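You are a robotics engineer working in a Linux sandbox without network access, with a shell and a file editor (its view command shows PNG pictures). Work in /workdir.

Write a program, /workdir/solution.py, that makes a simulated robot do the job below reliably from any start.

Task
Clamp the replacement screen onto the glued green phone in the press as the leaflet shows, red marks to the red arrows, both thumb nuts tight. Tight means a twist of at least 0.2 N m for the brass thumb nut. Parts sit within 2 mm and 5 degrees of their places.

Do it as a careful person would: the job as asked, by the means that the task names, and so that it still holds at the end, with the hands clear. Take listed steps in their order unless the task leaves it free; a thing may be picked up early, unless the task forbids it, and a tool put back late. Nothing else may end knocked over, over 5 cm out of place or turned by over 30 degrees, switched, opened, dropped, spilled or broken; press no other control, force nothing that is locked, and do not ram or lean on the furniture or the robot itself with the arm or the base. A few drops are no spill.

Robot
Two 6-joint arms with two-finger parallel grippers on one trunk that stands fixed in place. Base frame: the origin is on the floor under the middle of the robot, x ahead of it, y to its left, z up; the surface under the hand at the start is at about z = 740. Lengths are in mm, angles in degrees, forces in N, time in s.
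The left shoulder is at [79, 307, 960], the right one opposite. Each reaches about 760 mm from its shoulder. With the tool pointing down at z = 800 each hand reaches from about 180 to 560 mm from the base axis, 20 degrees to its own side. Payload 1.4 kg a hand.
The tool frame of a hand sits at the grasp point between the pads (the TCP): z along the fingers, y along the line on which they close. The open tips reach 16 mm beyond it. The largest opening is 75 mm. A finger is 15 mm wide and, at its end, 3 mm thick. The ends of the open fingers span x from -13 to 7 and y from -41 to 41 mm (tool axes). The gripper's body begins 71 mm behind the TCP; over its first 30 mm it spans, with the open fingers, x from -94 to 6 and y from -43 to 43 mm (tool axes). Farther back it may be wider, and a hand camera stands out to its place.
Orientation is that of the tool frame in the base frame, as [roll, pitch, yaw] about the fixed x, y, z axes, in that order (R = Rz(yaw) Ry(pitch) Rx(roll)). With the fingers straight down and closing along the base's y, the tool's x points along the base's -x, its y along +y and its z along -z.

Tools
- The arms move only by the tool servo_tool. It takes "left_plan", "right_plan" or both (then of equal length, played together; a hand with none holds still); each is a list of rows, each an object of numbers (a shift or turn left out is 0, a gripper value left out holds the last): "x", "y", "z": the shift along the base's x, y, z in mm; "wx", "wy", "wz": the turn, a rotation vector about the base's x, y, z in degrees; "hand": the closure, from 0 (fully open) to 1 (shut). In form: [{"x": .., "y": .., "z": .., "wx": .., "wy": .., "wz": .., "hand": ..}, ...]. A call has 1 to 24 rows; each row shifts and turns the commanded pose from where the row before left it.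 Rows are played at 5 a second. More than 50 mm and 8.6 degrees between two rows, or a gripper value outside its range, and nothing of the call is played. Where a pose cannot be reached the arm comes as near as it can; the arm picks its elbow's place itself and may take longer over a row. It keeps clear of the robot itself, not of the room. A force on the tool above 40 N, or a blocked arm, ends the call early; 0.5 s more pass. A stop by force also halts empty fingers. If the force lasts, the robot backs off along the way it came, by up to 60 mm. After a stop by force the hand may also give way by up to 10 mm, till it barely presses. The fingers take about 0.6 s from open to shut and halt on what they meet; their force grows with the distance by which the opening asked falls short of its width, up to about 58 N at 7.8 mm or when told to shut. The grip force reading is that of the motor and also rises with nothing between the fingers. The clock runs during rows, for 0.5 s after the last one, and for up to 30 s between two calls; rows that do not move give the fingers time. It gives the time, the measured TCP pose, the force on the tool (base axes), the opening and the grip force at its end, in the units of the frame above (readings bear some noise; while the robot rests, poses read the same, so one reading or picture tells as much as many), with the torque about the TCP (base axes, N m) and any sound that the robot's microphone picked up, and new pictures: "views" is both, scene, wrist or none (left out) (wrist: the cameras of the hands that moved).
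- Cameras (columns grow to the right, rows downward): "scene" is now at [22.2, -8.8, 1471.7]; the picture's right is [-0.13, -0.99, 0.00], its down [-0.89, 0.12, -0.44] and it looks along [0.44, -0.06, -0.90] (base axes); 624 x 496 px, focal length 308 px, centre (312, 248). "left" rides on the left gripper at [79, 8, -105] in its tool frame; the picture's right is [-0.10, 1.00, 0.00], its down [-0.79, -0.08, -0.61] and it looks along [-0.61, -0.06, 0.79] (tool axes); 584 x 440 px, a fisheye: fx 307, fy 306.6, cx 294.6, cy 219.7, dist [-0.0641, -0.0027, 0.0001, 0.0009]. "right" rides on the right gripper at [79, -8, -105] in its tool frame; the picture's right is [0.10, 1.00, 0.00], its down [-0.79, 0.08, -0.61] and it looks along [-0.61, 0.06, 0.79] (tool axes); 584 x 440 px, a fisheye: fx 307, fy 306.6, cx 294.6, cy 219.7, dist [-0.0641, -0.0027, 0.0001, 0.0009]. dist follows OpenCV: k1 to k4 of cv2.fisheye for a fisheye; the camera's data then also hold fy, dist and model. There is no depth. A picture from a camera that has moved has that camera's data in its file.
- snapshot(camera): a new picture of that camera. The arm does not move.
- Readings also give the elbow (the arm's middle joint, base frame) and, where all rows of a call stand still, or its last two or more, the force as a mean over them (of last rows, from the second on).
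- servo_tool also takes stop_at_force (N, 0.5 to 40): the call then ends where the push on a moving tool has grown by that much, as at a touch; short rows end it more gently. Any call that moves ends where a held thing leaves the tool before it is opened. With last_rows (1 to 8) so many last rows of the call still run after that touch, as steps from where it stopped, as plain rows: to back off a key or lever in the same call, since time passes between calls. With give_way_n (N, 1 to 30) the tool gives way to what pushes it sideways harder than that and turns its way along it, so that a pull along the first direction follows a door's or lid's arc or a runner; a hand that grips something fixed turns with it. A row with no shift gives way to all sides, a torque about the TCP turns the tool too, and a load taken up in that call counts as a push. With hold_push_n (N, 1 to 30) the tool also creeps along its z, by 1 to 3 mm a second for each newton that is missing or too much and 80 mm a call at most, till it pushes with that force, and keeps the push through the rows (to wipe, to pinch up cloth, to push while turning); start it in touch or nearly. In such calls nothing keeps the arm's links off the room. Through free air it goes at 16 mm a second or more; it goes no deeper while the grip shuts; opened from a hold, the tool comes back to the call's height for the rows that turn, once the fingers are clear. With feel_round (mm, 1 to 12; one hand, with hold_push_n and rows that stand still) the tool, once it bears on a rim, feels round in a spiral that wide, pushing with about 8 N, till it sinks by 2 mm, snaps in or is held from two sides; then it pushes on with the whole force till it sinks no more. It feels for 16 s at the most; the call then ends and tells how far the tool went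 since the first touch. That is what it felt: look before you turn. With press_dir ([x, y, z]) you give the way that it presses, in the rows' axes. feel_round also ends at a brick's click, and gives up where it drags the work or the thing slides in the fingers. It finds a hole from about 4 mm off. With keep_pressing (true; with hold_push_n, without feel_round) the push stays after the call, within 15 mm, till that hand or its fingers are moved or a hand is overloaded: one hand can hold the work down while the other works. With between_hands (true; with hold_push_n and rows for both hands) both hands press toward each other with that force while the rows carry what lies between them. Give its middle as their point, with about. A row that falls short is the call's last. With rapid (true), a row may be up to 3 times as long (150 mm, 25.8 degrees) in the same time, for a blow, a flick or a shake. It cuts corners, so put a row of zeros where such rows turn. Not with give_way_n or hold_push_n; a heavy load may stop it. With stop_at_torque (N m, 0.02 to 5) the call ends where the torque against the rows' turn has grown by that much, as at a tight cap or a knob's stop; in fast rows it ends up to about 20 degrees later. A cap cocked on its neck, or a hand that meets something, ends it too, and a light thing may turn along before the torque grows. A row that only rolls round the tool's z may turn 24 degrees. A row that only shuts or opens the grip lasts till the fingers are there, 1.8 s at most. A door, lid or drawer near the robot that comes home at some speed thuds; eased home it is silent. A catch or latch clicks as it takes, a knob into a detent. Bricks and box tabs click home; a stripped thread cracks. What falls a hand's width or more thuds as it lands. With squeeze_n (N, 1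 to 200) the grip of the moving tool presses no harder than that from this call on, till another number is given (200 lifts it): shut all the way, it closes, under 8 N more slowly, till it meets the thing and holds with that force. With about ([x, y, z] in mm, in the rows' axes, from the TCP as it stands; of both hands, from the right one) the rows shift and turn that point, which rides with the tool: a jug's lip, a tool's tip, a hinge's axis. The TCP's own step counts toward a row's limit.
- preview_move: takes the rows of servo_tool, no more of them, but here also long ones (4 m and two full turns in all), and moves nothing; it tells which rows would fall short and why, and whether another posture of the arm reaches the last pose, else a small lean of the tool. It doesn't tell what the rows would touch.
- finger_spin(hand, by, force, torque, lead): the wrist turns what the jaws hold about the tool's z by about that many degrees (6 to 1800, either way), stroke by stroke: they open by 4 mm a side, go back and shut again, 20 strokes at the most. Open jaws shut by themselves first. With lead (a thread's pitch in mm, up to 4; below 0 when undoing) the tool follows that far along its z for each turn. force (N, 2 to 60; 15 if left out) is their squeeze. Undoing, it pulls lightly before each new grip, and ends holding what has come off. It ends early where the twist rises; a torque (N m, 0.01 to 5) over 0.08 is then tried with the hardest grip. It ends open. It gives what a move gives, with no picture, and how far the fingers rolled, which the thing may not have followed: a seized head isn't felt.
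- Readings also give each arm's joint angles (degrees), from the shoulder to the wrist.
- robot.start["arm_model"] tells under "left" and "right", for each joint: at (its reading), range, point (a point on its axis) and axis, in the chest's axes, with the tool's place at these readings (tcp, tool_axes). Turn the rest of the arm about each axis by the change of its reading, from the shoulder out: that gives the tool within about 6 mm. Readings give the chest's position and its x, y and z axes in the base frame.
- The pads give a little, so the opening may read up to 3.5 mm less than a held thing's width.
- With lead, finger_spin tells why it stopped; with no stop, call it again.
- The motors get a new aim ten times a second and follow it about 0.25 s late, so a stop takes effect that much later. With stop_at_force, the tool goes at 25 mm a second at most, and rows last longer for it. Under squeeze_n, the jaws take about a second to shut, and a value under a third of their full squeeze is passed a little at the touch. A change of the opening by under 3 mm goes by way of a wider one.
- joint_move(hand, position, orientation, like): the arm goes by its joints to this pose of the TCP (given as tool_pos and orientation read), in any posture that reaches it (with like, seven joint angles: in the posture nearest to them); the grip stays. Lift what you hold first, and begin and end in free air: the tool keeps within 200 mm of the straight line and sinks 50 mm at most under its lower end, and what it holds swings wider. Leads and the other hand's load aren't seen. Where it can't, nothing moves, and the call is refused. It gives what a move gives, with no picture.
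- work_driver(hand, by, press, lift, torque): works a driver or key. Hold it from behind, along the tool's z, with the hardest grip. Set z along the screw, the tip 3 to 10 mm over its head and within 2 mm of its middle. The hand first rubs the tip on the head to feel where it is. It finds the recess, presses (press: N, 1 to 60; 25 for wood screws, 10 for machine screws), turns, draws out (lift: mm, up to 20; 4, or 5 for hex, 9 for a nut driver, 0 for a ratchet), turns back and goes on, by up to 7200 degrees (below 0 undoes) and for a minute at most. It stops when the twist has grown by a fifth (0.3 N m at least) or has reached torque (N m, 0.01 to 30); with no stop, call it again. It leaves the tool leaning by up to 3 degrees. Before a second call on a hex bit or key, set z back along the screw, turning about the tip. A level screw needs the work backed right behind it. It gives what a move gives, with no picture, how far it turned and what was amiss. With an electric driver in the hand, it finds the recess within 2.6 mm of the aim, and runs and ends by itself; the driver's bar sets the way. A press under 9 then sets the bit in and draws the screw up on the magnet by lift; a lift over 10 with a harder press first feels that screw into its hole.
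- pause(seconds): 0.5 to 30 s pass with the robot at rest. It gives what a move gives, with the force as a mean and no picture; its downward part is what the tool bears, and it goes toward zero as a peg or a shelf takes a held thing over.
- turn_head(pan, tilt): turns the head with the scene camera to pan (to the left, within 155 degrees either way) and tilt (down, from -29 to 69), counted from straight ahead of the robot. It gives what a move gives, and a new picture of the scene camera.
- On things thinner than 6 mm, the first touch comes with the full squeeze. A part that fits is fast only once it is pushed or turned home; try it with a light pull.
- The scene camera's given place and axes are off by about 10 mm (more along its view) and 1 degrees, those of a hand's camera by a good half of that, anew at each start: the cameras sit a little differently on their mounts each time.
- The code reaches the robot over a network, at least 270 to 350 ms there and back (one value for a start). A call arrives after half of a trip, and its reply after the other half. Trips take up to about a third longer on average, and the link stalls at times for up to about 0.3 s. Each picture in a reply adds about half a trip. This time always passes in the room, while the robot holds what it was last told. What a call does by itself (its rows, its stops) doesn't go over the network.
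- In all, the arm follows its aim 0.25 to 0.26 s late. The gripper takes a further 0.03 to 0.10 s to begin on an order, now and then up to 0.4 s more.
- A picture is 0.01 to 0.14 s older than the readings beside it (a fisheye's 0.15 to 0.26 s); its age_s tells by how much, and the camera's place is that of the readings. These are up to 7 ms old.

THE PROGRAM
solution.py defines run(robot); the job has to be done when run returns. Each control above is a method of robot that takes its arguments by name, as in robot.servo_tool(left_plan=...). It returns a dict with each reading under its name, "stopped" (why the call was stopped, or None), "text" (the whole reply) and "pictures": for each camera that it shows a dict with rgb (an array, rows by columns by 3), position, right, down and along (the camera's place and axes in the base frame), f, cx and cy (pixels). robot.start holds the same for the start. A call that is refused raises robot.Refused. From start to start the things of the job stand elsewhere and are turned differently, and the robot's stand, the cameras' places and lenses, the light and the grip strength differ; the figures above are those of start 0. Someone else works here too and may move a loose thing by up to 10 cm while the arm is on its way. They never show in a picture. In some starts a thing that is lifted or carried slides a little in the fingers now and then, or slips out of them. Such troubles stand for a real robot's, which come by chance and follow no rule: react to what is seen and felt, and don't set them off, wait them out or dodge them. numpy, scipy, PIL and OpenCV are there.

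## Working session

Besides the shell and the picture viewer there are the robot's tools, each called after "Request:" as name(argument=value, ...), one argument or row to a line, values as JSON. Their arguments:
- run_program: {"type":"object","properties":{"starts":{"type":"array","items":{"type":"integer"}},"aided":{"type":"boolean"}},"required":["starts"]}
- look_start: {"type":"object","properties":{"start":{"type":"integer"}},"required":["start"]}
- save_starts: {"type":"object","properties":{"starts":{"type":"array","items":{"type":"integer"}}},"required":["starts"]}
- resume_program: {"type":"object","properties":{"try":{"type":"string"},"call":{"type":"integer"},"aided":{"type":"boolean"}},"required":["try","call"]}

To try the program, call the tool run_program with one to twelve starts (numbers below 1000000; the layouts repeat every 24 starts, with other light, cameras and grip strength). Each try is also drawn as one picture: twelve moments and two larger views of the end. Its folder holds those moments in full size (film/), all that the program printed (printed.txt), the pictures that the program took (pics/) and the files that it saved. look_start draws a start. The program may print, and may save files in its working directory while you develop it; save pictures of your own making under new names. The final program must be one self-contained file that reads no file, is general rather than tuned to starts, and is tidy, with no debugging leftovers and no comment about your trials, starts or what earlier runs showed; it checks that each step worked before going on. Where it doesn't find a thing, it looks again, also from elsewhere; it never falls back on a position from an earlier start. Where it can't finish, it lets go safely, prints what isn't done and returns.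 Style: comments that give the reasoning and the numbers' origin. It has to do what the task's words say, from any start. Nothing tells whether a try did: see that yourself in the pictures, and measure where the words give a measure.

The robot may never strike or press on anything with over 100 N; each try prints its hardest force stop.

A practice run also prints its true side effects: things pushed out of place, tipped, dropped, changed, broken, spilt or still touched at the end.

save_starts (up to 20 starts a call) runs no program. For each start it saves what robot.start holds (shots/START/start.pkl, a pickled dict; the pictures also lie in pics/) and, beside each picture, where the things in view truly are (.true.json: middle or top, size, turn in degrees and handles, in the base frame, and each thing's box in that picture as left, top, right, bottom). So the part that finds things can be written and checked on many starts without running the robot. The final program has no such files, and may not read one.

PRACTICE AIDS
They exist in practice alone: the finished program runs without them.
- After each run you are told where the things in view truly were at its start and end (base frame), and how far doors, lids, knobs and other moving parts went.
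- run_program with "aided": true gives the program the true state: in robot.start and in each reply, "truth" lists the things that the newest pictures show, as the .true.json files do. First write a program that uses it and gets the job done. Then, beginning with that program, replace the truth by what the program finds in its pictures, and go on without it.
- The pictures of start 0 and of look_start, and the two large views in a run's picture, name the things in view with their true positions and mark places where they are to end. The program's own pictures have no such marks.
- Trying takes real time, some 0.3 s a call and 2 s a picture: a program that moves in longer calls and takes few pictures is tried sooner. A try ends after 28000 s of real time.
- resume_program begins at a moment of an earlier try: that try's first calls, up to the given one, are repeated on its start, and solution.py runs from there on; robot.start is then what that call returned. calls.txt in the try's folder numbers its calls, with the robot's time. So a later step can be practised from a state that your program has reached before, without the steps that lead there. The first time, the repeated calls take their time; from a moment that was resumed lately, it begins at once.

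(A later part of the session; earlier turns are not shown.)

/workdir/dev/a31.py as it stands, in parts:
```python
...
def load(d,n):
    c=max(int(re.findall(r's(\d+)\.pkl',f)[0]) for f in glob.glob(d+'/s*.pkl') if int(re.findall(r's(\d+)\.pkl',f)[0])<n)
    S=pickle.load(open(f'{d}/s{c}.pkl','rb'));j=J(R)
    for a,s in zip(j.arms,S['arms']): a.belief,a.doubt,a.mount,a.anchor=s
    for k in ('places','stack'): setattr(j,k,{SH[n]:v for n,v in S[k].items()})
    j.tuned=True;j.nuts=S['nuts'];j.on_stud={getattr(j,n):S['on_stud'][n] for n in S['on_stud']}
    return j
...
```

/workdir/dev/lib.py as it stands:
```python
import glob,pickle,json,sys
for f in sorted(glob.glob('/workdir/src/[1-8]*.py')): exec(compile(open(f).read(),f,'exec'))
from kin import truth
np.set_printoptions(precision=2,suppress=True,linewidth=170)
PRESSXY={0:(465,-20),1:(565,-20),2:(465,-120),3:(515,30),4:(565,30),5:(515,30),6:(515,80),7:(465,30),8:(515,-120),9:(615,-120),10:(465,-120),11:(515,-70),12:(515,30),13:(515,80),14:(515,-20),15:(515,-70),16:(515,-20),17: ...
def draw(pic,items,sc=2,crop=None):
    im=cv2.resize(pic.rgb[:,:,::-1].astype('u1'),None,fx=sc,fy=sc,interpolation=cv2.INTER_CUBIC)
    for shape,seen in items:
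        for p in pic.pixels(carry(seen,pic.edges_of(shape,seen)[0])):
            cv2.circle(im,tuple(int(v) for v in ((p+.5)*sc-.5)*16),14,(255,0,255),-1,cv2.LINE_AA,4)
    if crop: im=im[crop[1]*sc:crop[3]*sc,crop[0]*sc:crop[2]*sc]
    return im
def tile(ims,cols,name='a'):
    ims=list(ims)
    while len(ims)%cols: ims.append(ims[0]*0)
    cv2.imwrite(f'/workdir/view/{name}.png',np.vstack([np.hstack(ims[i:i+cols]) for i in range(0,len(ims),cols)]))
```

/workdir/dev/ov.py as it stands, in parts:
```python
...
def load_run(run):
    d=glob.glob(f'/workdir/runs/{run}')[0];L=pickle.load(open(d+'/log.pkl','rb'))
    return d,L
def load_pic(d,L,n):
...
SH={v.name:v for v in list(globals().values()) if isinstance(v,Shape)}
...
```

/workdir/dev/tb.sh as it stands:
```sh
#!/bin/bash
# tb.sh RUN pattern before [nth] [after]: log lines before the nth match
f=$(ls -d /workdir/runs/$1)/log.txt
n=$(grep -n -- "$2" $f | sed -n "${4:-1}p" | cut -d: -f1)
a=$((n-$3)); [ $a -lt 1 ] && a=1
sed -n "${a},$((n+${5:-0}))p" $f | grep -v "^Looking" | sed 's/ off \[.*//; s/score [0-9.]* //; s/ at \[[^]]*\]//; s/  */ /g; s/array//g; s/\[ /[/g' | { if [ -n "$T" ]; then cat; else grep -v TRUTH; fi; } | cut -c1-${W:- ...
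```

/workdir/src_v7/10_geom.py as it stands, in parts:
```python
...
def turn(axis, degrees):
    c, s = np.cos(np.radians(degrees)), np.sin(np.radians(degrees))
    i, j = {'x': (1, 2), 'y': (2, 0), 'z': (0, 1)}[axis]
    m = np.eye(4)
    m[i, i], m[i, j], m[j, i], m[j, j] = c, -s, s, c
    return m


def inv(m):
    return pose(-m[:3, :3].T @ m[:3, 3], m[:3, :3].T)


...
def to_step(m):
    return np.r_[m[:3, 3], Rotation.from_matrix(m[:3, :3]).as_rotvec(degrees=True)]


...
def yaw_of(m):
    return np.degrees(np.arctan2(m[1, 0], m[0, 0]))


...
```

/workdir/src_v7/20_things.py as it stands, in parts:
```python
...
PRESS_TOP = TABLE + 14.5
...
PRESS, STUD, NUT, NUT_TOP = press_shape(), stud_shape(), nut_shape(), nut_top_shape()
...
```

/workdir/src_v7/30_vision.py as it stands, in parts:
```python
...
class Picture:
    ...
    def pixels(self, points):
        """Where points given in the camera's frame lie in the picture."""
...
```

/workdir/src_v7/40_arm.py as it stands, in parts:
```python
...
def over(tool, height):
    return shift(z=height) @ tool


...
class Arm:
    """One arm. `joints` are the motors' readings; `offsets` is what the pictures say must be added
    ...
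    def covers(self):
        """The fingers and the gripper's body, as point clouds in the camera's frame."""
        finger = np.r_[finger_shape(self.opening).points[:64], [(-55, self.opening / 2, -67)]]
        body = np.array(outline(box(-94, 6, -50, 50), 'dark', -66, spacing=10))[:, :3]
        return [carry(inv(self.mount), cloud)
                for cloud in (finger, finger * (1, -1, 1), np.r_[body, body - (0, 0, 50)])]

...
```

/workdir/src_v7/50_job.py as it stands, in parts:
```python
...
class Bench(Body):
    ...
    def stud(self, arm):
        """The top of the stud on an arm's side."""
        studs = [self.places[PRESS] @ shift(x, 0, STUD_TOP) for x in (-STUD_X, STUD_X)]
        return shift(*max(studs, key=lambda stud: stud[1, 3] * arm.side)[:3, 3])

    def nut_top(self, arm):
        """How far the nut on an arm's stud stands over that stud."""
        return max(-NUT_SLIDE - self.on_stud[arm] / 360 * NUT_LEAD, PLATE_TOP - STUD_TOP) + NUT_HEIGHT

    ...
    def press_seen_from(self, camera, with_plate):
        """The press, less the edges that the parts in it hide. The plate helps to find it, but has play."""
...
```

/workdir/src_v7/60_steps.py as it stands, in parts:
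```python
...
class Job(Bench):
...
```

```bash
cd /workdir && grep -n "TROUBLE" runs/047_start5[89]/log.txt runs/047_start61/log.txt | cut -c1-260; T=1 W=200 dev/tb.sh 047_start59 "do not get round" 28 1 0
```

```text
runs/047_start58/log.txt:81:TROUBLE call 65 a move ended early (stopped in row 17 (left hand): the held thing left the tool; the commanded pose is now the measured one) | work lay place_part misfit look play
runs/047_start58/log.txt:337:TROUBLE call 249 a move ended early (stopped in row 20 (right hand): the held thing left the tool; the commanded pose is now the measured one) | work put_nut_on slip_nut_on look look play
runs/047_start58/log.txt:353:TROUBLE call 255 a nut lies out of reach | work put_nut_on right_nut tip_nut_over nut_tilt
runs/047_start58/log.txt:369:TROUBLE call 261 a nut lies out of reach | work put_nut_on right_nut tip_nut_over nut_tilt
runs/047_start58/log.txt:377:TROUBLE call 266 the nut is nowhere to be seen | work orient survey
runs/047_start58/log.txt:393:TROUBLE call 272 a nut lies out of reach | work put_nut_on right_nut tip_nut_over nut_tilt
runs/047_start58/log.txt:409:TROUBLE call 278 a nut lies out of reach | work put_nut_on right_nut tip_nut_over nut_tilt
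runs/047_start59/log.txt:212:TROUBLE call 161 a move ended early (stopped in row 24 (right hand): the held thing left the tool; the commanded pose is now the measured one) | work lay place_part misfit look play
runs/047_start59/log.txt:245:TROUBLE call 184 the fingers do not get round the plate | work lay put_back pick_part grasp
runs/047_start59/log.txt:278:TROUBLE call 208 the fingers do not get round the plate | work lay put_back pick_part grasp
runs/047_start59/log.txt:311:TROUBLE call 232 the fingers do not get round the plate | work lay put_back pick_part grasp
runs/047_start59/log.txt:344:TROUBLE call 256 the fingers do not get round the plate | work lay put_back pick_part grasp
runs/047_start61/log.txt:17:TROUBLE call 12 the nut is not where it was expected | work lay draw_press_near clear_way shelve_nut pick_nut find_nut see_nut see
runs/047_start61/log.txt:151:TROUBLE call 114 the pad has been shifted | work lay
runs/047_start61/log.txt:181:TROUBLE call 130 the plate is not where it was expected | work lay pick_part see_part see
runs/047_start61/log.txt:347:TROUBLE call 248 the nut is not where it was expected | work put_nut_on pick_nut find_nut see_nut see
runs/047_start61/log.txt:388:TROUBLE call 280 the stud is not where it was expected | work put_nut_on slip_nut_on see_stud see
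runs/047_start61/log.txt:456:TROUBLE call 334 the stud is not where it was expected | work put_nut_on slip_nut_on see_stud see
runs/047_start61/log.txt:515:TROUBLE call 378 the right hand cannot reach [446.  93. 828.] | work put_nut_on slip_nut_on
runs/047_start61/log.txt:751:TROUBLE call 641 a hand has missed its stud | work tidy_up slide_press
runs/047_start61/log.txt:785:TROUBLE call 664 a hand has missed its stud | work tidy_up slide_press
runs/047_start61/log.txt:810:TROUBLE call 676 a hand has missed its stud | work tidy_up slide_press
runs/047_start61/log.txt:837:TROUBLE call 690 a hand has missed its stud | work tidy_up slide_press
== survey [] call 162 t 294.4
 TRUTH survey phone 465,-18,758 -88 t0; screen 465,-17,760 -88 t0; pad 463,-17,765 -89 t0; plate 548,-81,744 -85 t0; nut 359,-115,747 -97 t0; nut 711,-318,747 -79 t0; black 445,-392,747 -86 t0; grey 4
 see#165 l press share 0.76 hits 134 vs guess [-5.35 -2.01 -5.43 0.57 0.72 0.11]
 see#165 l press share 0.75 hits 135 vs guess [0.53 0.33 -0.74 0.49 0.17 -0.02]
 see#166 r press share 0.80 hits 160 vs guess [-4.4 -2.46 1.07 -0.42 0.24 -0.62]
 see#166 r press share 0.80 hits 160 vs guess [0.11 -0.13 0.29 -0.25 0.02 -0.03]
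 TRUTH orient phone 465,-18,758 -88 t0; screen 465,-17,760 -88 t0; pad 463,-17,765 -89 t0; plate 548,-81,744 -85 t0; nut 359,-115,747 -97 t0; nut 711,-318,747 -79 t0; base 465,-18,765 -88 t0; grey 419
== lay ['plate'] call 166 t 308.8
== put_back ['right', 'plate'] call 167 t 316.8
== pick_part ['right', 'plate', <function Job.put_back.<locals>.grip at 0x7f9034903c40>] call 167 t 316.8
 see#169 r plate share 0.94 hits 126 vs guess [3.6 9.01 -13.25 -0.8 0.21 -1.87]
 see#171 r plate share 0.94 hits 136 vs guess [1.56 -0.09 0.36 0.41 -0.19 -0.02]
 nudge [-1.59 -0.38 12.48 0.01 0.38 -0.26] [20.96 68.08 45.92 58.74 -23.02 -73.6 ] [-0.16 2.04 0.41 -2.08 -0.17 -0.2 ] 0.1
 nudge [-1.63 -0.15 12.91 0.23 0.06 -0.2 ] [20.95 66.98 48.08 57.03 -23.18 -73.7 ] [-0.16 2.5 0.78 -2.27 -0.01 -0.78] 0.7
 nudge [-1.61 0.2 13.53 0.24 -0.23 -0.24] [21.08 66.17 49.58 55.77 -22.99 -73.5 ] [-0.29 2.21 1.52 -2.86 0.5 -0.56] 0.7
 nudge [-1.68 -0.51 12.45 0.37 -0.13 -0.34] [20.84 66.11 49.95 55.53 -23.28 -73.51] [-0.05 3.57 1.15 -1.99 1.21 -0.84] 0.7
 nudge [-1.78 -0.46 12.46 0.37 -0.13 -0.29] [20.86 66.1 49.98 55.57 -23.29 -73.6 ] [-0.07 3.44 1.12 -2.31 1.22 -1.09] 0.7
 nudge [-1.73 -0.36 12.57 0.37 -0.13 -0.28] [20.88 66.15 49.84 55.65 -23.29 -73.6 ] [-0.08 3.37 1.26 -2.41 0.91 -1.03] 0.7
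 nudge [-1.83 -0.32 12.9 0.37 -0.12 -0.28] [20.89 66.11 49.86 55.69 -23.3 -73.59] [-0.1 3.48 1.24 -2.35 0.95 -1.04] 0.7
 nudge [-1.78 -0.41 12.9 0.37 -0.12 -0.29] [20.87 66.11 49.86 55.69 -23.29 -73.6 ] [-0.07 3.46 1.24 -2.36 0.99 -1.03] 0.7
 nudge [-1.84 -0.42 12.79 0.37 -0.11 -0.29] [20.87 66.11 49.86 55.7 -23.3 -73.59] [-0.08 3.46 1.24 -2.36 0.93 -1.04] 0.7
 nudge [-1.84 -0.42 12.79 0.37 -0.11 -0.29] [20.87 66.11 49.86 55.7 -23.3 -73.59] [-0.08 3.46 1.24 -2.37 0.94 -1.04] 0.7
 nudge [-1.84 -0.42 12.79 0.37 -0.11 -0.29] [20.87 66.11 49.86 55.7 -23.3 -73.59] [-0.08 3.46 1.24 -2.37 0.94 -1.04] 0.7
 nudge [-1.84 -0.42 12.79 0.37 -0.11 -0.29] [20.87 66.11 49.86 55.7 -23.3 -73.59] [-0.08 3.46 1.24 -2.37 0.94 -1.04] 0.7
 settle in 13 calls, to call 184 [-3.67 -0.83 11.51 0.66 -0.19 -0.57]
 TRUTH pick_part phone 465,-18,758 -88 t0; screen 465,-17,760 -88 t0; pad 463,-17,765 -89 t0; plate 548,-81,744 -85 t0; nut 359,-115,747 -97 t0; nut 711,-318,747 -79 t0; base 465,-18,765 -88 t0; grey 
 TRUTH put_back phone 465,-18,758 -88 t0; screen 465,-17,760 -88 t0; pad 463,-17,765 -89 t0; plate 548,-81,744 -85 t0; nut 359,-115,747 -97 t0; nut 711,-318,747 -79 t0; base 465,-18,765 -88 t0; grey 4
 TRUTH lay phone 465,-18,758 -88 t0; screen 465,-17,760 -88 t0; pad 463,-17,765 -89 t0; plate 548,-81,744 -85 t0; nut 359,-115,747 -97 t0; nut 711,-318,747 -79 t0; base 465,-18,765 -88 t0; grey 419,25
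TROUBLE call 184 the fingers do not get round the plate | work lay put_back pick_part grasp
```

```bash
cd /workdir && python dev/ov.py 047_start59 1 2 - 1 169 171; T=1 W=200 dev/tb.sh 047_start59 "TROUBLE call 161" 8 1 0;  grep "settle in 13" runs/047_start59/log.txt
```

```text
 see#156 r plate share 0.98 hits 145 vs guess [-0.17 -0.73 -0.94 0.21 -0.32 -0.05]
 nudge [-0. -0.36 -0.06 0.02 0.03 -0.03] [-8.49 55.5 70.2 55.12 -7.41 -103.21] [-0.24 0.89 0.48 -0.63 0.41 0.4 ] -0.05
 settle in 1 calls, to call 157 [-0. -0.71 -0.05 0.04 0.05 -0.05]
 TRUTH pick_part phone 465,-18,758 -88 t0; screen 466,-18,760 -88 t0; pad 464,-17,765 -89 t0; plate 529,-386,757 -86 t0; nut 359,-115,747 -97 t0; nut 711,-318,747 -79 t0; black 445,-392,747 -86 t0; gr
== place_part ['right', 'plate'] call 158 t 280.6
 !call 159 servo_tool stopped in row 24 (right hand): the held thing left the tool; the commanded pose is now the measured one ['stopped in row 24 (right hand): the held thing left the tool; the comma
 TRUTH place_part phone 465,-18,758 -88 t0; screen 465,-17,760 -88 t0; pad 463,-17,765 -89 t0; plate 548,-81,744 -85 t0; nut 359,-115,747 -97 t0; nut 711,-318,747 -79 t0; base 465,-18,765 -88 t0; grey
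 TRUTH lay phone 465,-18,758 -88 t0; screen 465,-17,760 -88 t0; pad 463,-17,765 -89 t0; plate 548,-81,744 -85 t0; nut 359,-115,747 -97 t0; nut 711,-318,747 -79 t0; base 465,-18,765 -88 t0; grey 419,25
TROUBLE call 161 a move ended early (stopped in row 24 (right hand): the held thing left the tool; the commanded pose is now the measured one) | work lay place_part misfit look play
  settle in 13 calls, to call 184 [-3.67 -0.83 11.51  0.66 -0.19 -0.57]
  settle in 13 calls, to call 208 [-2.53 -9.88  8.4  -1.21 -0.18 -0.74]
  settle in 13 calls, to call 232 [ 0.87  5.76 11.82  1.7  -1.3  -0.53]
  settle in 13 calls, to call 256 [-3.93  0.71  9.25  0.28  0.43 -0.28]
```

View /workdir/view/a.png

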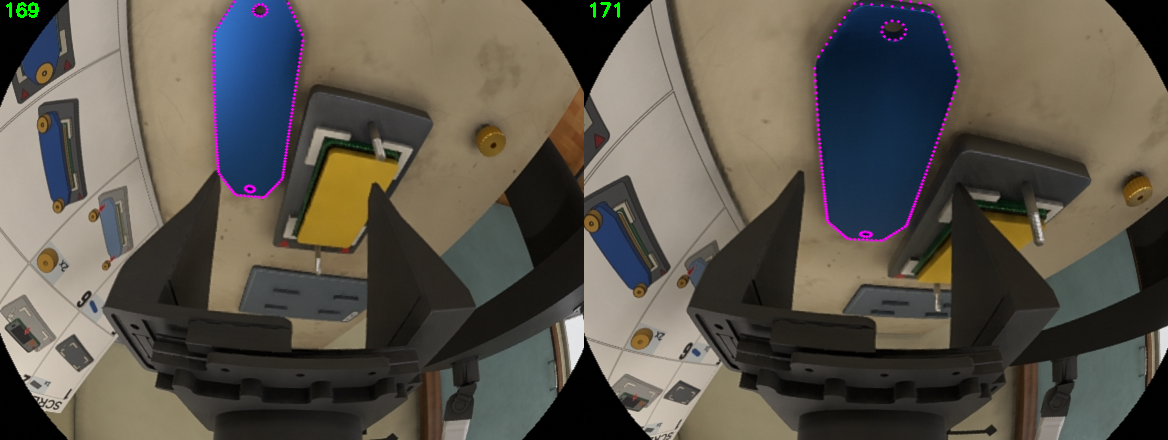

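```bash
cd /workdir && T=1 W=260 dev/tb.sh 047_start58 "TROUBLE call 249" 34 1 0 | grep -v nudge | sed 's/phone.*plate [^;]*;//; s/black.*//'
```

```text
rest 1.9677985234031894 [3.39 1.77] [0.4 -0.1 4.3]
 !call 220 servo_tool stopped in row 12 (right hand): it sank and bears again, or is held from two sides; the commanded pose is now the measured one ['the right tool went since the first touch: [-2.0, -0.8, -8.7]', 'stopped in row 12 (right hand): it sank and 
 see#221 r nut's top share 0.68 hits 15 vs guess [-2.03 -0.19 -0. 0.01 -0. 0. ]
hop 8.360109538524512 [-0.02 -0.14] [0.6 0.3 0.4]
 see#225 r press share 0.67 hits 173 vs guess [0.15 2.6 -0.34 -0.49 0.49 -0.08]
 see#225 r press share 0.75 hits 87 vs guess [0.02 -0.31 0.24 -0.1 0.12 -0.36]
 see#225 r nut's top share 0.97 hits 29 vs guess [-0.29 -0.26 -0.01 -0.02 0.01 0. ]
 TRUTH put_nut_on  nut 404,-154,789 51 t0; nut 755,-369,747 40 t0; base 405,-76,765 -90 t0; 
== put_nut_on ['left'] call 225 t 443.6
== shelve_nut [[770.0, -358.0, 755.0]] call 225 t 443.6
== pick_nut ['right', [770.0, -358.0, 755.0], 0, 8.0] call 226 t 447.8
 see#228 r nut share 0.93 hits 33 vs guess [-2.8 -8.03 1.5 -0.01 -0.09 -0. ]
 see#230 r nut share 0.92 hits 33 vs guess [-0.4 0.15 1.66 0.01 -0.15 -0. ]
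 settle in 5 calls, to call 235 [1.27 -0.28 0.45 -0.39 -0.36 0.25]
 TRUTH pick_nut  nut 404,-154,789 51 t0; nut 755,-369,748 40 t0; carton 810,-650,770 -87 t0; 
== set_down ['right', [363.0, -475.0, 768.0]] call 236 t 464.3
 settle in 2 calls, to call 238 [-0.79 -1.05 1.2 -0.18 0.11 -0.3 ]
 TRUTH set_down  nut 404,-154,789 51 t0; nut 365,-488,753 11 t0; 
 TRUTH shelve_nut  nut 404,-154,789 51 t0; nut 365,-488,753 11 t0; 
== pick_nut ['right', [367.0, -479.0, 761.0], 0] call 239 t 477.9
 see#241 r nut share 0.82 hits 29 vs guess [2.39 1.81 1. -0. -0.03 -0. ]
 see#243 r nut share 0.87 hits 31 vs guess [0.3 -1.9 1.92 0. -0.03 -0. ]
 settle in 2 calls, to call 245 [-0.42 0.28 -0.51 -0.25 0.1 0.15]
 TRUTH pick_nut  nut 404,-154,789 51 t0; nut 365,-488,754 11 t0; 
 !call 247 servo_tool stopped in row 20 (right hand): the held thing left the tool; the commanded pose is now the measured one ['stopped in row 20 (right hand): the held thing left the tool; the commanded pose is now the measured one']
 TRUTH put_nut_on  nut 404,-154,789 51 t0; nut 641,57,754 67 t90; 
TROUBLE call 249 a move ended early (stopped in row 20 (right hand): the held thing left the tool; the commanded pose is now the measured one) | work put_nut_on slip_nut_on look look play
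```

```bash
cd /workdir && T=1 W=260 dev/tb.sh 047_start61 "TROUBLE call 641" 22 1 0 | sed 's/phone.*plate [^;]*;//; s/black.*//';  T=1 W=260 dev/tb.sh 047_start61 "TROUBLE call 664" 16 1 0 | sed 's/phone.*plate [^;]*;//; s/black.*//'; T=1 W=260 dev/tb.sh 047_start57 "TROUBLE" 16 1 0 | sed 's/phone.*plate [^;]*;//; s/black.*//'
```

```text
 settle in 0 calls, to call 620 [-2.26 0.55 0.25 0.21 0.1 0.09]
 6:0.27/2.5 12:0.38/3.2 18:0.50/3.9 turns 6.20 left [-4.1 0.8 1.2] 26.2
 TRUTH tighten_nut  nut 448,86,783 -136 t0; nut 442,-70,783 90 t0; base 445,8,765 -92 t0; grey 521,355,746 -80 t0; 
== tighten_nut ['right', 90] call 624 t 1456.8
 see#628 r nut's top share 0.93 hits 28 vs guess [0.16 0.54 -0.01 0. -0. 0. ]
 nudge [-0.42 -0.42 0.41 -0.08 0.02 0.08] [35.48 50.85 73.18 60.41 -0.09 -85.6 ] [0.13 1.07 0.24 -0.68 0.12 -0.22] 0.24
 settle in 0 calls, to call 629 [-1.06 -1.04 1.02 -0.39 0.1 0.2 ]
 6:0.31/2.9 12:0.33/2.8 18:0.30/2.8 24:0.60/5.0 turns 6.22 right [-1.3 -2.1 1.4] 25.6
 TRUTH tighten_nut  nut 448,86,783 -136 t0; nut 442,-70,783 89 t0; base 445,8,765 -92 t0; 
 TRUTH clamp  nut 448,86,783 -136 t0; nut 442,-70,783 89 t0; base 445,8,765 -92 t0; 
== tidy_up [] call 634 t 1481.5
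== slide_press [[504.0, 77.0, 754.0]] call 634 t 1481.5
 see#638 l press share 0.54 hits 158 vs guess [1.8 0.08 0.58 -0.77 -0.09 1.22]
 see#638 l press share 0.73 hits 99 vs guess [-0.35 -1.26 0.65 0.3 0.01 0. ]
 see#639 r press share 0.52 hits 132 vs guess [-2.36 1.02 -1.96 -0.02 0.13 0.5 ]
 see#639 r press share 0.57 hits 60 vs guess [1.87 -4.6 1.29 1.49 -0.92 -3.35]
 nudge [-0.94 0.44 -0.34 0.08 0.08 0. ] [-27.87 49.87 74.22 50.72 -2.01 -23.4 ] [-0.13 1.23 0.15 -0.55 -0.24 -0.29] 0.56
 settle in 1 calls, to call 640 [-1.88 0.88 -0.68 0.31 0.31 0.01]
 nudge [-0.87 -0.97 -0.41 -0.11 0.09 0.08] [31.1 38.14 96.09 29.4 3.9 7.6 ] [0.22 0.99 0.24 -0.75 0.25 -0.12] 0.32
 settle in 0 calls, to call 640 [-1.74 -1.94 -0.82 -0.46 0.36 0.15]
 TRUTH slide_press  nut 448,86,783 -136 t0; nut 442,-70,783 89 t0; base 445,8,765 -92 t0; 
 TRUTH tidy_up  nut 448,86,783 -136 t0; nut 442,-70,783 89 t0; base 445,8,765 -92 t0; 
TROUBLE call 641 a hand has missed its stud | work tidy_up slide_press
 nudge [-2.39 1.03 -2.56 0.16 0.21 0.09] [-27.89 50.14 74.81 50.53 -2.1 -23.8 ] [-0.05 0.88 -0.35 -0.35 -0.17 -0.07] 0.54
 nudge [-1.42 0.42 -1.16 0.13 0.16 0.08] [-27.91 50.18 74.03 51.03 -2.1 -23.8 ] [-0.03 0.84 -0.86 0.33 -0.18 0.63] 0.33
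 nudge [-1.31 0.47 -1.1 0.14 0.15 -0.12] [-27.92 50.18 74. 51.01 -2.09 -23.4 ] [-0.02 0.84 -1.01 0.35 -0.18 0.6 ] 0.22
 nudge [-1.26 0.42 -1.05 0.13 0.14 -0.12] [-27.93 50.17 73.99 51. -2.09 -23.41] [-0.01 0.85 -0.98 0.36 -0.19 0.6 ] 0.17
 nudge [-1.16 0.68 -1. 0.14 0.14 -0.2 ] [-27.88 50.18 73.95 51.05 -2.11 -23.2 ] [-0.06 0.84 -0.93 0.31 -0.48 0.39] 0.16
 nudge [-1.1 0.53 -0.95 0.15 0.13 -0.01] [-27.91 50.17 73.94 51.05 -2.2 -23.6 ] [-0.03 0.85 -0.95 0.32 -0.39 -0.21] 0.15
 settle in 7 calls, to call 657 [-2.2 0.86 -1.9 0.58 0.5 -0.04]
 nudge [-1.21 -0.56 -0.52 -0.07 0.16 0.09] [30.44 37.89 96.82 27.19 2.38 4.6 ] [0.22 0.9 0.4 -0.98 -0.21 -0.2 ] 0.3
 nudge [-1.21 -0.56 -0.62 -0.07 0.16 0.09] [30.44 37.92 96.81 27.18 2.38 4.6 ] [0.22 0.87 0.4 -1.2 -0.21 -0.2 ] 0.24
 nudge [-1.21 -0.57 -0.67 -0.07 0.16 0.09] [30.44 37.94 96.81 27.17 2.38 4.6 ] [0.22 0.85 0.41 -1.22 -0.21 -0.2 ] 0.2
 nudge [-1.21 -0.57 -0.67 -0.07 0.16 0.09] [30.44 37.94 96.81 27.17 2.38 4.6 ] [0.22 0.85 0.41 -1.23 -0.21 -0.2 ] 0.17
 nudge [-1.21 -0.57 -0.73 -0.07 0.17 0.09] [30.44 37.95 96.81 27.16 2.38 4.61] [0.22 0.84 0.41 -1.23 -0.21 -0.2 ] 0.16
 nudge [-1.26 -0.57 -0.73 -0.07 0.17 0.09] [30.45 37.96 96.8 27.2 2.38 4.6 ] [0.22 0.84 0.42 -1.27 -0.21 -0.2 ] 0.15
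 settle in 6 calls, to call 663 [-2.53 -1.13 -1.57 -0.29 0.69 0.19]
 TRUTH slide_press  nut 448,86,783 -136 t0; nut 442,-70,783 89 t0; base 445,8,765 -92 t0; 
 TRUTH tidy_up  nut 448,86,783 -136 t0; nut 442,-70,783 89 t0; base 445,8,765 -92 t0; 
TROUBLE call 664 a hand has missed its stud | work tidy_up slide_press
drag [60.74 -2.42] [53.97 -0.95] [50.83 -3.07] [([-7.7, 0. , 1.2])] [0]
drag [60.74 -2.42] [59.92 -0.56] [56.92 -3.27] [([-4.4, 0.3, 1. ])] [0]
drag [60.74 -2.42] [62.21 -0.05] [59.56 -3.57] [([-5.7, -0.3, 0.6])] [0]
 TRUTH slide_board  nut 445,-125,783 6 t0; nut 441,31,783 -23 t0; 
== slide_press [[600.0, -102.0, 754.0]] call 425 t 922.3
 see#428 l press share 0.65 hits 180 vs guess [-4.95 1.07 -0.71 -0.41 0.69 1.07]
 see#428 l press share 0.41 hits 49 vs guess [-0.3 -3.2 -2.02 1.08 -0.72 4.37]
 see#429 r press share 0.66 hits 166 vs guess [-2.67 0.01 -3.88 -0.23 0.34 -4.85]
 see#429 r press share 0.68 hits 63 vs guess [-3.98 2.88 -4.23 3.02 1.3 0.16]
 nudge [-1.78 0.22 -1.77 0.04 0.23 0.06] [-37.17 29.16 117.46 -4.75 0.19 2.9 ] [-0.11 0.58 0.27 -0.75 0.14 0.07] 0.22
 nudge [0.1 0.14 -0.64 -0.03 -0.01 0.13] [-37.04 28.99 117.61 -5.63 -0.12 3.11] [-0.24 -1.21 0.12 -0.2 -0.53 0.52] 0.02
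 settle in 2 calls, to call 431 [0.2 0.28 -1.28 -0.11 -0.03 0.26]
 nudge [-0.19 -0.37 -0.35 -0.02 0.03 -0.04] [25.45 29.88 109.16 16.01 1.98 6.51] [0.26 0.58 0.27 -0.35 0.35 0.28] -0.04
 settle in 0 calls, to call 431 [-0.39 -0.75 -0.7 -0.09 0.13 -0.08]
 TRUTH slide_press  nut 445,-125,783 6 t0; nut 442,31,783 -23 t0; base 443,-47,765 -89 t0; grey 544,196,746 -68 t0; 
 TRUTH tidy_up  nut 445,-125,783 6 t0; nut 442,31,783 -23 t0; base 443,-47,765 -89 t0; grey 544,196,746 -68 t0; 
TROUBLE call 432 a hand has missed its stud | work tidy_up slide_press
```

```bash
cd /workdir && sed -n '751,837p' runs/047_start61/log.txt | grep "see#\|TROUBLE\|settle" | sed 's/ off \[.*//; s/score [0-9.]* //; s/  */ /g' | cut -c1-190; tail -32 runs/047_start61/calls.txt | head -5 | cut -c1-200; python dev/ov.py 047_start61 1 2 - 1 638 639
```

```text
TROUBLE call 641 a hand has missed its stud | work tidy_up slide_press
 see#645 l press share 0.65 hits 189 at [444.36 14.35 753.58 -0.67 0.29 -92.05] vs guess [-2.77 5.85 -0.92 -0.6 -0.26 0.94]
 see#645 l press share 0.80 hits 106 at [437.97 11.45 753.95 0.07 -0.19 -92.04] vs guess [ 0.44 -0.39 -0.55 0.16 -0.07 0.01]
 see#646 r press share 0.59 hits 178 at [445.19 15. 753.29 -1.3 1.28 -92.17] vs guess [-3.36 6.7 -1.21 -1.63 -0.05 -0.1 ]
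 see#646 r press share 0.77 hits 104 at [438.42 12.64 753.35 -0.75 0.72 -92.34] vs guess [-0.76 0.02 -1.15 -0.93 -0.03 -0.17]
 see#649 l press share 0.54 hits 160 at [439.1 11.97 755.58 -0.8 0.85 -91.8 ] vs guess [-0.12 0.73 1.08 -1.05 0.01 0.58]
 see#649 l press share 0.75 hits 102 at [437.04 12.5 755.28 0.28 -0.17 -91.89] vs guess [-0.58 -1.35 0.78 0.28 0.08 -0.09]
 see#650 r press share 0.55 hits 140 at [443.49 15.76 753.08 0.57 0.13 -91.77] vs guess [-4.06 4.97 -1.42 0.27 0.45 0.28]
 see#650 r press share 0.66 hits 71 at [434.21 7.73 756.8 -2.53 1.04 -92.58] vs guess [ 4.28 -4.03 2.3 -2.25 -0.98 -0.83]
 settle in 7 calls, to call 657 [-2.2 0.86 -1.9 0.58 0.5 -0.04]
 settle in 6 calls, to call 663 [-2.53 -1.13 -1.57 -0.29 0.69 0.19]
TROUBLE call 664 a hand has missed its stud | work tidy_up slide_press
 see#668 l press share 0.66 hits 189 at [439.17 12.06 753.48 -0.74 0.36 -92.25] vs guess [ 2.23 -0.58 -1.02 -0.69 -0.26 0.75]
 see#668 l press share 0.81 hits 116 at [439.64 13.51 753.5 0.14 -0.31 -92.21] vs guess [ 0.75 -0.19 -1. 0.29 -0.1 0.04]
 see#669 r press share 0.58 hits 165 at [440.44 13.73 750.07 -0.04 1.25 -91.54] vs guess [ 0.5 0.59 -4.43 -0.83 0.75 0.68]
 see#669 r press share 0.79 hits 102 at [440.94 16.33 750.89 0.47 0.1 -91.85] vs guess [-2.11 1.01 -3.61 0.23 0.37 -0.3 ]
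 see#672 l press share 0.54 hits 159 at [440.72 13.53 754.96 -0.8 0.74 -91.98] vs guess [ 0.69 0.88 0.46 -0.98 -0.06 0.14]
 see#672 l press share 0.73 hits 97 at [438.71 14.55 755. 0.18 -0.18 -91.94] vs guess [-0.25 -1.17 0.5 0.23 -0. 0.04]
 see#673 r press share 0.52 hits 133 at [443.91 17.9 754.06 1.01 0. -91.81] vs guess [-3.8 3.91 -0.44 0.63 0.65 0.27]
 see#673 r press share 0.69 hits 74 at [435.36 9.36 757.57 -1.93 0.89 -92.62] vs guess [ 5.03 -4.35 3.07 -1.77 -0.68 -0.83]
 settle in 2 calls, to call 675 [-1.35 0.71 -1.02 0.06 -0.06 -0.04]
 settle in 0 calls, to call 675 [-0.82 0.09 1.17 -0.04 0.28 0.09]
TROUBLE call 676 a hand has missed its stud | work tidy_up slide_press
 see#680 l press share 0.64 hits 194 at [440.6 14.4 753.87 -1.04 0.34 -92.46] vs guess [ 1.45 -1.83 -0.63 -0.86 -0.47 0.54]
 see#680 l press share 0.78 hits 107 at [441.82 15.45 754.51 0. -0.11 -92.3 ] vs guess [ 0.33 -0.66 0.01 0.07 -0.07 0.15]
 see#681 r press share 0.61 hits 173 at [440.1 12.67 753.8 -0.91 0.27 -92.25] vs guess [ 3.16 -2.27 -0.7 -0.74 -0.42 -0. ]
 see#681 r press share 0.79 hits 104 at [444.33 19.69 750.26 1.16 -0.61 -91.81] vs guess [-4.02 1.68 -4.24 1.11 0.37 0.44]
 see#684 l press share 0.57 hits 168 at [443.89 15.95 754.33 -0.95 0.52 -92.26] vs guess [-0.25 1.39 -0.17 -0.93 -0.29 -0.34]
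 see#684 l press share 0.69 hits 93 at [441.33 15.66 754.73 0.25 -0.06 -91.96] vs guess [ 0.13 -1.16 0.23 0.19 0.12 0.3 ]
 see#685 r press share 0.56 hits 142 at [445.72 18.45 753.49 1.02 -0.08 -91.49] vs guess [-2.82 3.12 -1.01 0.69 0.61 0.6 ]
 see#685 r press share 0.54 hits 58 at [436.98 12.98 755.39 1.9 -1.24 -95.02] vs guess [ 2.9 -5.44 0.89 1.97 0.44 -3.54]
 settle in 4 calls, to call 689 [-1.51 0.76 -0.9 0.02 0.61 -0.01]
 settle in 0 calls, to call 689 [-0.73 -1.29 0.52 -0.24 0.17 -0.14]
TROUBLE call 690 a hand has missed its stud | work tidy_up slide_press
661 1556.5 s servo_tool
662 1557.6 s servo_tool
663 1558.8 s servo_tool
664 1561.0 s servo_tool
665 1566.7 s servo_tool
```

View /workdir/view/a.png

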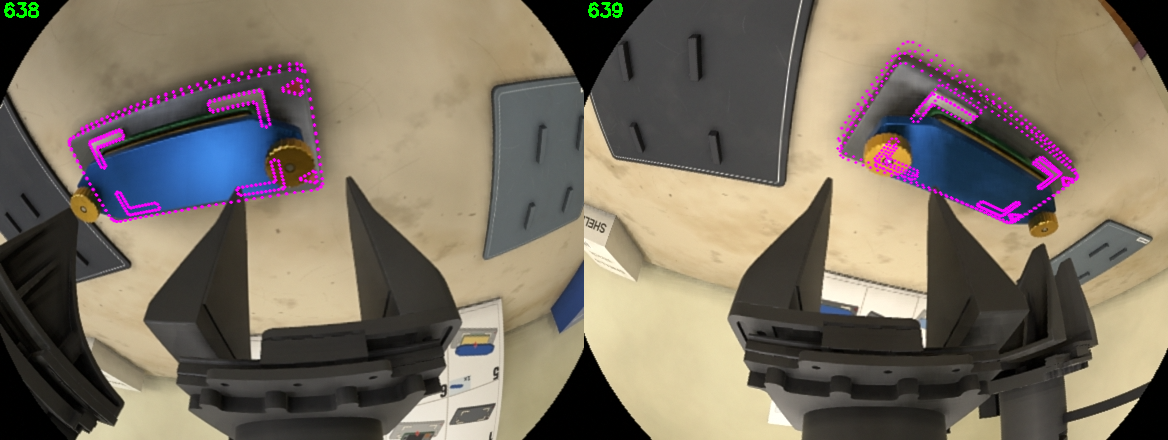

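```bash
cd /workdir && cat dev/lib.py | head -60; cat dev/a38.py; cat > dev/a43.py <<'E'
import sys;sys.path.insert(0,'dev')
from ov import *
A=[];B=[]
for d in sorted(glob.glob('runs/04[67]_start*')):
    L=pickle.load(open(d+'/log.pkl','rb'))
    pl=[e['n'] for e in L if e['shape']=='plate']
    if not pl: continue
    P=[e for e in L if e['shape']=='press' and e['n']>max(pl)]
    rows=[]
    for a,b in zip(P,P[1:]):
        if a['n']==b['n']:
            rows.append(np.r_[to_step(a['camera']@a['seen']@turn('z',-yaw_of(a['camera']@a['seen'])))[2:5]-(PRESS_TOP,0,0),yaw_of(a['camera']@a['seen']),a['share'],to_step(b['camera']@b['seen']@turn('z',-yaw_of(b['camera']@b['seen'])))[2:5]-(PRESS_TOP,0,0),yaw_of(b['camera']@b['seen']),b['share']])
    if not rows: continue
    r=np.array(rows);r[:,[3,8]]-=np.median(r[:,[3,8]])
    print(d[5:],len(r),np.sqrt((r**2).mean(0)).round(2),np.abs(r[:,[3,8]]).max(0).round(1));A+=list(r)
A=np.array(A);print(A.mean(0).round(2),A.std(0).round(2))
E
python dev/a43.py
```

```text
import glob,pickle,json,sys
for f in sorted(glob.glob('/workdir/src/[1-8]*.py')): exec(compile(open(f).read(),f,'exec'))
from kin import truth
np.set_printoptions(precision=2,suppress=True,linewidth=170)
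PRESSXY={0:(465,-20),1:(565,-20),2:(465,-120),3:(515,30),4:(565,30),5:(515,30),6:(515,80),7:(465,30),8:(515,-120),9:(615,-120),10:(465,-120),11:(515,-70),12:(515,30),13:(515,80),14:(515,-20),15:(515,-70),16:(515,-20),17:(515,-120),18:(515,-20),19:(515,30),20:(515,30),21:(515,-70),22:(515,-70),23:(565,30)}
def draw(pic,items,sc=2,crop=None):
    im=cv2.resize(pic.rgb[:,:,::-1].astype('u1'),None,fx=sc,fy=sc,interpolation=cv2.INTER_CUBIC)
    for shape,seen in items:
        for p in pic.pixels(carry(seen,pic.edges_of(shape,seen)[0])):
            cv2.circle(im,tuple(int(v) for v in ((p+.5)*sc-.5)*16),14,(255,0,255),-1,cv2.LINE_AA,4)
    if crop: im=im[crop[1]*sc:crop[3]*sc,crop[0]*sc:crop[2]*sc]
    return im
def tile(ims,cols,name='a'):
    ims=list(ims)
    while len(ims)%cols: ims.append(ims[0]*0)
    cv2.imwrite(f'/workdir/view/{name}.png',np.vstack([np.hstack(ims[i:i+cols]) for i in range(0,len(ims),cols)]))
import sys;sys.path.insert(0,'/workdir/dev')
from ov import *
import types
old=Picture.edges_of
def make(lo,hi,crease=0):
    def edges_of(self, shape, seen):
        foot = shape.points - shape.wall[:, None] * (0, 0, 1)
        facing = ((inv(seen)[:3, 3] - shape.points) * np.cross(shape.along, (0, 0, 1))).sum(1) > 0
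        top_px, normal = self.normals(seen, shape.points, shape.along)
        wall_px = facing * np.abs(((self.pixels(carry(seen, foot)) - top_px) * normal).sum(1))
        down=np.select([wall_px>=hi,wall_px>0],[1,.5],0)
        return shape.points+down[:,None]*(foot-shape.points),shape.along,shape.mix,np.where(down==.5,1/(1+wall_px**2),1)
    return edges_of
class A: pass
B=Bench.__new__(Bench);B.stack={};B.note=lambda *a:0
def refit(p,e,held):
    a=A();a.camera=e['camera'];a.mount=e['mount'];a.opening=e['opening'];a.covers=lambda:Arm.covers(a)
    try: return B.see(a,p,SH[e['shape']],e['guess'],6 if held else 8,GRIPPED if held else FREE)
    except Trouble: return None
name=sys.argv[1];R={0:[]}
for d in sorted(glob.glob('/workdir/runs/04[16]*')):
    if not os.path.exists(d+'/pics'): continue
    d,L=load_run(os.path.basename(d));P={e['n']:e for e in L if e['shape']=='press'}
    E=[e for e in L if e['shape']==name and e['n'] in P]
    for a,b in zip(E,E[1:]):
        if a['opening']<62<b['opening'] and b['n']-a['n']<8:
            out=os.path.basename(d)
            pa,pb=load_pic(d,L,a['n']),load_pic(d,L,b['n'])
            for k,f in enumerate((old,)):
                Picture.edges_of=f
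                fa,fb=refit(pa,a,1),refit(pb,b,0)
                if not(fa and fb): out+=' none';continue
                s=[to_step(inv(P[e['n']]['seen']@shift(z=PARTS[SH[name]].top))@f.seen) for e,f in((a,fa),(b,fb))]
                R[k].append(np.r_[s[0][[0,1,2,4]],s[1][[0,1,2,4]],(s[1]-s[0])[:2],fa.share,fb.share])
                out+=' | %s %s %.2f %.2f'%(s[0][[0,1,2]].round(1),s[1][[0,1,2]].round(1),fa.share,fb.share)
            if len(sys.argv)>2: print(out)
for k in R: print(np.mean(R[k],0),'\n',np.std(R[k],0))
046_start18 10 [1.37 0.39 0.58 0.68 0.69 1.12 0.21 0.32 0.74 0.77] [1.3 1.5]
046_start19 9 [1.02 0.41 0.75 0.54 0.7  1.03 0.44 0.82 0.59 0.76] [1.1 1. ]
046_start20 9 [1.12 0.37 0.51 1.1  0.69 1.12 0.34 0.45 1.   0.8 ] [2.3 2.2]
046_start21 8 [1.26 0.47 0.6  1.23 0.67 1.27 0.26 0.63 1.21 0.77] [2.7 2.7]
046_start22 10 [1.15 0.53 0.39 0.79 0.73 0.68 0.22 0.49 0.65 0.87] [1.7 1.4]
046_start23 8 [1.11 0.46 0.4  0.63 0.66 1.19 0.67 1.09 0.57 0.76] [1.3 1. ]
046_start48 6 [1.2  0.57 0.42 0.63 0.76 1.26 0.27 0.12 0.45 0.88] [0.8 0.8]
046_start52 22 [1.58 0.54 0.3  0.57 0.74 0.99 0.42 0.73 0.48 0.84] [1.8 1.7]
046_start53 8 [1.49 0.47 2.08 0.7  0.65 0.78 0.37 0.57 0.76 0.79] [1.6 1.6]
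046_start55 4 [0.27 0.56 0.36 0.59 0.76 0.61 0.6  0.76 0.59 0.9 ] [1.1 0.9]
046_start9 13 [1.95 0.53 0.24 0.78 0.68 1.8  1.01 1.59 1.77 0.76] [1.7 4.5]
047_start49 9 [1.61 0.53 0.53 0.82 0.66 1.97 0.41 0.89 1.24 0.72] [2.1 2.9]
047_start51 9 [1.08 0.49 0.7  0.32 0.68 1.11 0.3  0.42 0.22 0.8 ] [0.7 0.4]
047_start54 11 [1.53 0.35 0.41 1.77 0.71 1.48 0.56 0.76 1.65 0.83] [4.3 4.2]
047_start56 8 [1.49 0.55 0.52 0.45 0.66 2.14 0.64 0.83 0.54 0.79] [0.9 1.1]
047_start57 12 [2.28 0.43 0.33 0.49 0.7  2.37 0.73 1.82 1.95 0.78] [0.9 5.2]
047_start58 10 [1.72 0.37 0.34 0.32 0.71 1.32 0.18 0.26 0.38 0.79] [0.7 0.9]
047_start60 9 [1.17 0.36 0.44 0.35 0.72 1.15 0.28 0.23 0.37 0.78] [0.5 0.7]
047_start61 36 [3.76 0.79 0.97 0.42 0.7  2.82 0.9  0.97 0.83 0.79] [1.  2.7]
047_start62 13 [1.77 0.26 0.74 0.54 0.72 1.57 0.28 0.37 0.51 0.82] [1.  1.2]
047_start63 11 [1.56 0.36 0.32 1.01 0.72 1.52 0.28 0.73 1.03 0.8 ] [2.5 2.7]
[-0.47  0.28  0.13  0.09  0.7  -0.21  0.11 -0.26 -0.18  0.79] [1.97 0.44 0.68 0.74 0.09 1.7  0.56 0.83 0.96 0.12]
```

```bash
cd /workdir && cat > dev/a44.py <<'E'
import sys;sys.path.insert(0,'dev')
from ov import *
class A: pass
def job_at(d,n):
    ns=[int(os.path.basename(f)[1:-4]) for f in glob.glob(d+'/s[0-9]*.pkl')]
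    S=pickle.load(open(f'{d}/s{max(k for k in ns if k<=n)}.pkl','rb'))
    r=A();r.start=pickle.load(open('shots/0/start.pkl','rb'));j=Job(r)
    for k in ('places','stack','homes'): setattr(j,k,{SH[n]:v for n,v in S[k].items()})
    j.on_stud={getattr(j,n):S['on_stud'][n] for n in S['on_stud']};j.note=lambda *a:0;j.nuts=S['nuts']
    for a,s in zip(j.arms,S['arms']): a.belief,a.doubt,a.mount,a.anchor=s
    return j
def arm_of(e):
    a=A();a.camera=e['camera'];a.mount=e['mount'];a.opening=e['opening'];a.covers=lambda:Arm.covers(a);return a
if __name__=='__main__':
  d,L=load_run(sys.argv[1]);ims=[]
  for n in map(int,sys.argv[2:]):
    e=[e for e in L if e['n']==n and e['shape']=='press'][0];j=job_at(d,n);j.places[PRESS]=e['guess'];p=load_pic(d,L,n)
    sh=j.press_seen_from(e['camera'],True)
    c=p.pixels(e['seen'][:3,3]).astype(int);c=np.clip(c,(140,90),(444,350))
    ims.append(draw(p,[(sh,e['seen'])]+[(NUT,e['seen']@inv(e['guess'])@over(j.stud(s),j.nut_top(s))) for s in j.on_stud],3,(c[0]-140,c[1]-90,c[0]+140,c[1]+90)))
  tile(ims,2)
E
python dev/a44.py 047_start61 649 650
```

```text
(no output)
```

View /workdir/view/a.png

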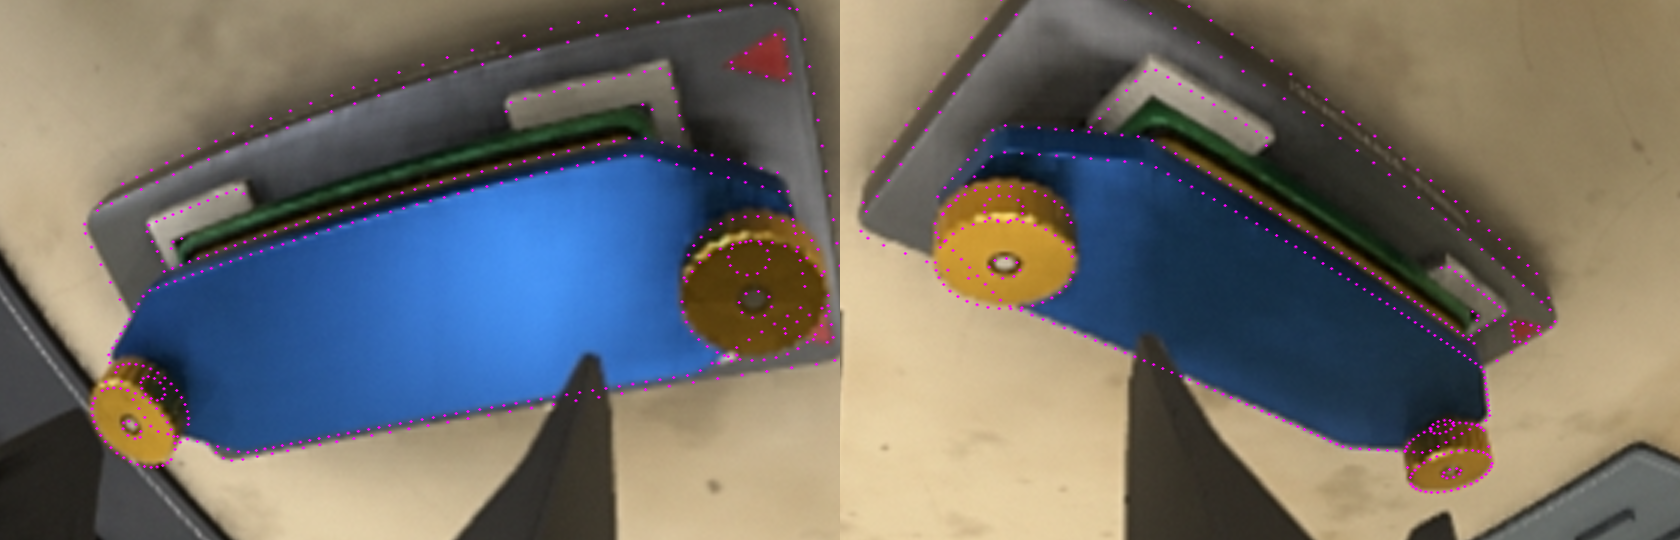

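```bash
cd /workdir && sed -n '338,410p' runs/047_start58/log.txt | grep -v "see#\|TRUTH" | cut -c1-150; ls runs/047_start58/pics | grep scene | tail -9; f=$(ls runs/047_start58/pics/*scene.png | tail -8 | head -1); python -c "
import cv2,sys;i=cv2.imread('$f');cv2.imwrite('view/a.png',cv2.resize(i[60:400,60:560],None,fx=2.5,fy=2.5,interpolation=cv2.INTER_CUBIC))"
```

```text
Looking again, since a move ended early (stopped in row 20 (right hand): the held thing left the tool; the commanded pose is now the measured one).
== free_hands [] call 249 t 497.4
== orient [] call 250 t 501.4
== survey [] call 250 t 501.4
== put_nut_on ['left'] call 255 t 522.7
== tip_nut_over [[735.0, 519.0, 755.0]] call 255 t 522.7
TROUBLE call 255 a nut lies out of reach | work put_nut_on right_nut tip_nut_over nut_tilt
Looking again, since a nut lies out of reach.
== free_hands [] call 255 t 522.7
== orient [] call 257 t 535.7
== survey [] call 257 t 535.7
== put_nut_on ['left'] call 261 t 548.2
== tip_nut_over [[735.0, 519.0, 755.0]] call 261 t 548.2
TROUBLE call 261 a nut lies out of reach | work put_nut_on right_nut tip_nut_over nut_tilt
Looking again, since a nut lies out of reach.
== free_hands [] call 261 t 548.2
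== orient [] call 263 t 561.4
== survey [] call 263 t 561.4
TROUBLE call 266 the nut is nowhere to be seen | work orient survey
Looking again, since the nut is nowhere to be seen.
== free_hands [] call 266 t 579.8
== orient [] call 267 t 587.9
== survey [] call 267 t 587.9
== put_nut_on ['left'] call 272 t 608.5
== tip_nut_over [[735.0, 519.0, 755.0]] call 272 t 608.5
TROUBLE call 272 a nut lies out of reach | work put_nut_on right_nut tip_nut_over nut_tilt
Looking again, since a nut lies out of reach.
== free_hands [] call 272 t 608.5
== orient [] call 274 t 621.4
== survey [] call 274 t 621.4
== put_nut_on ['left'] call 278 t 633.9
== tip_nut_over [[735.0, 519.0, 755.0]] call 278 t 633.9
TROUBLE call 278 a nut lies out of reach | work put_nut_on right_nut tip_nut_over nut_tilt
Looking again, since a nut lies out of reach.
305_scene.png
307_scene.json
307_scene.png
308_scene.json
308_scene.png
314_scene.json
314_scene.png
320_scene.json
320_scene.png
```

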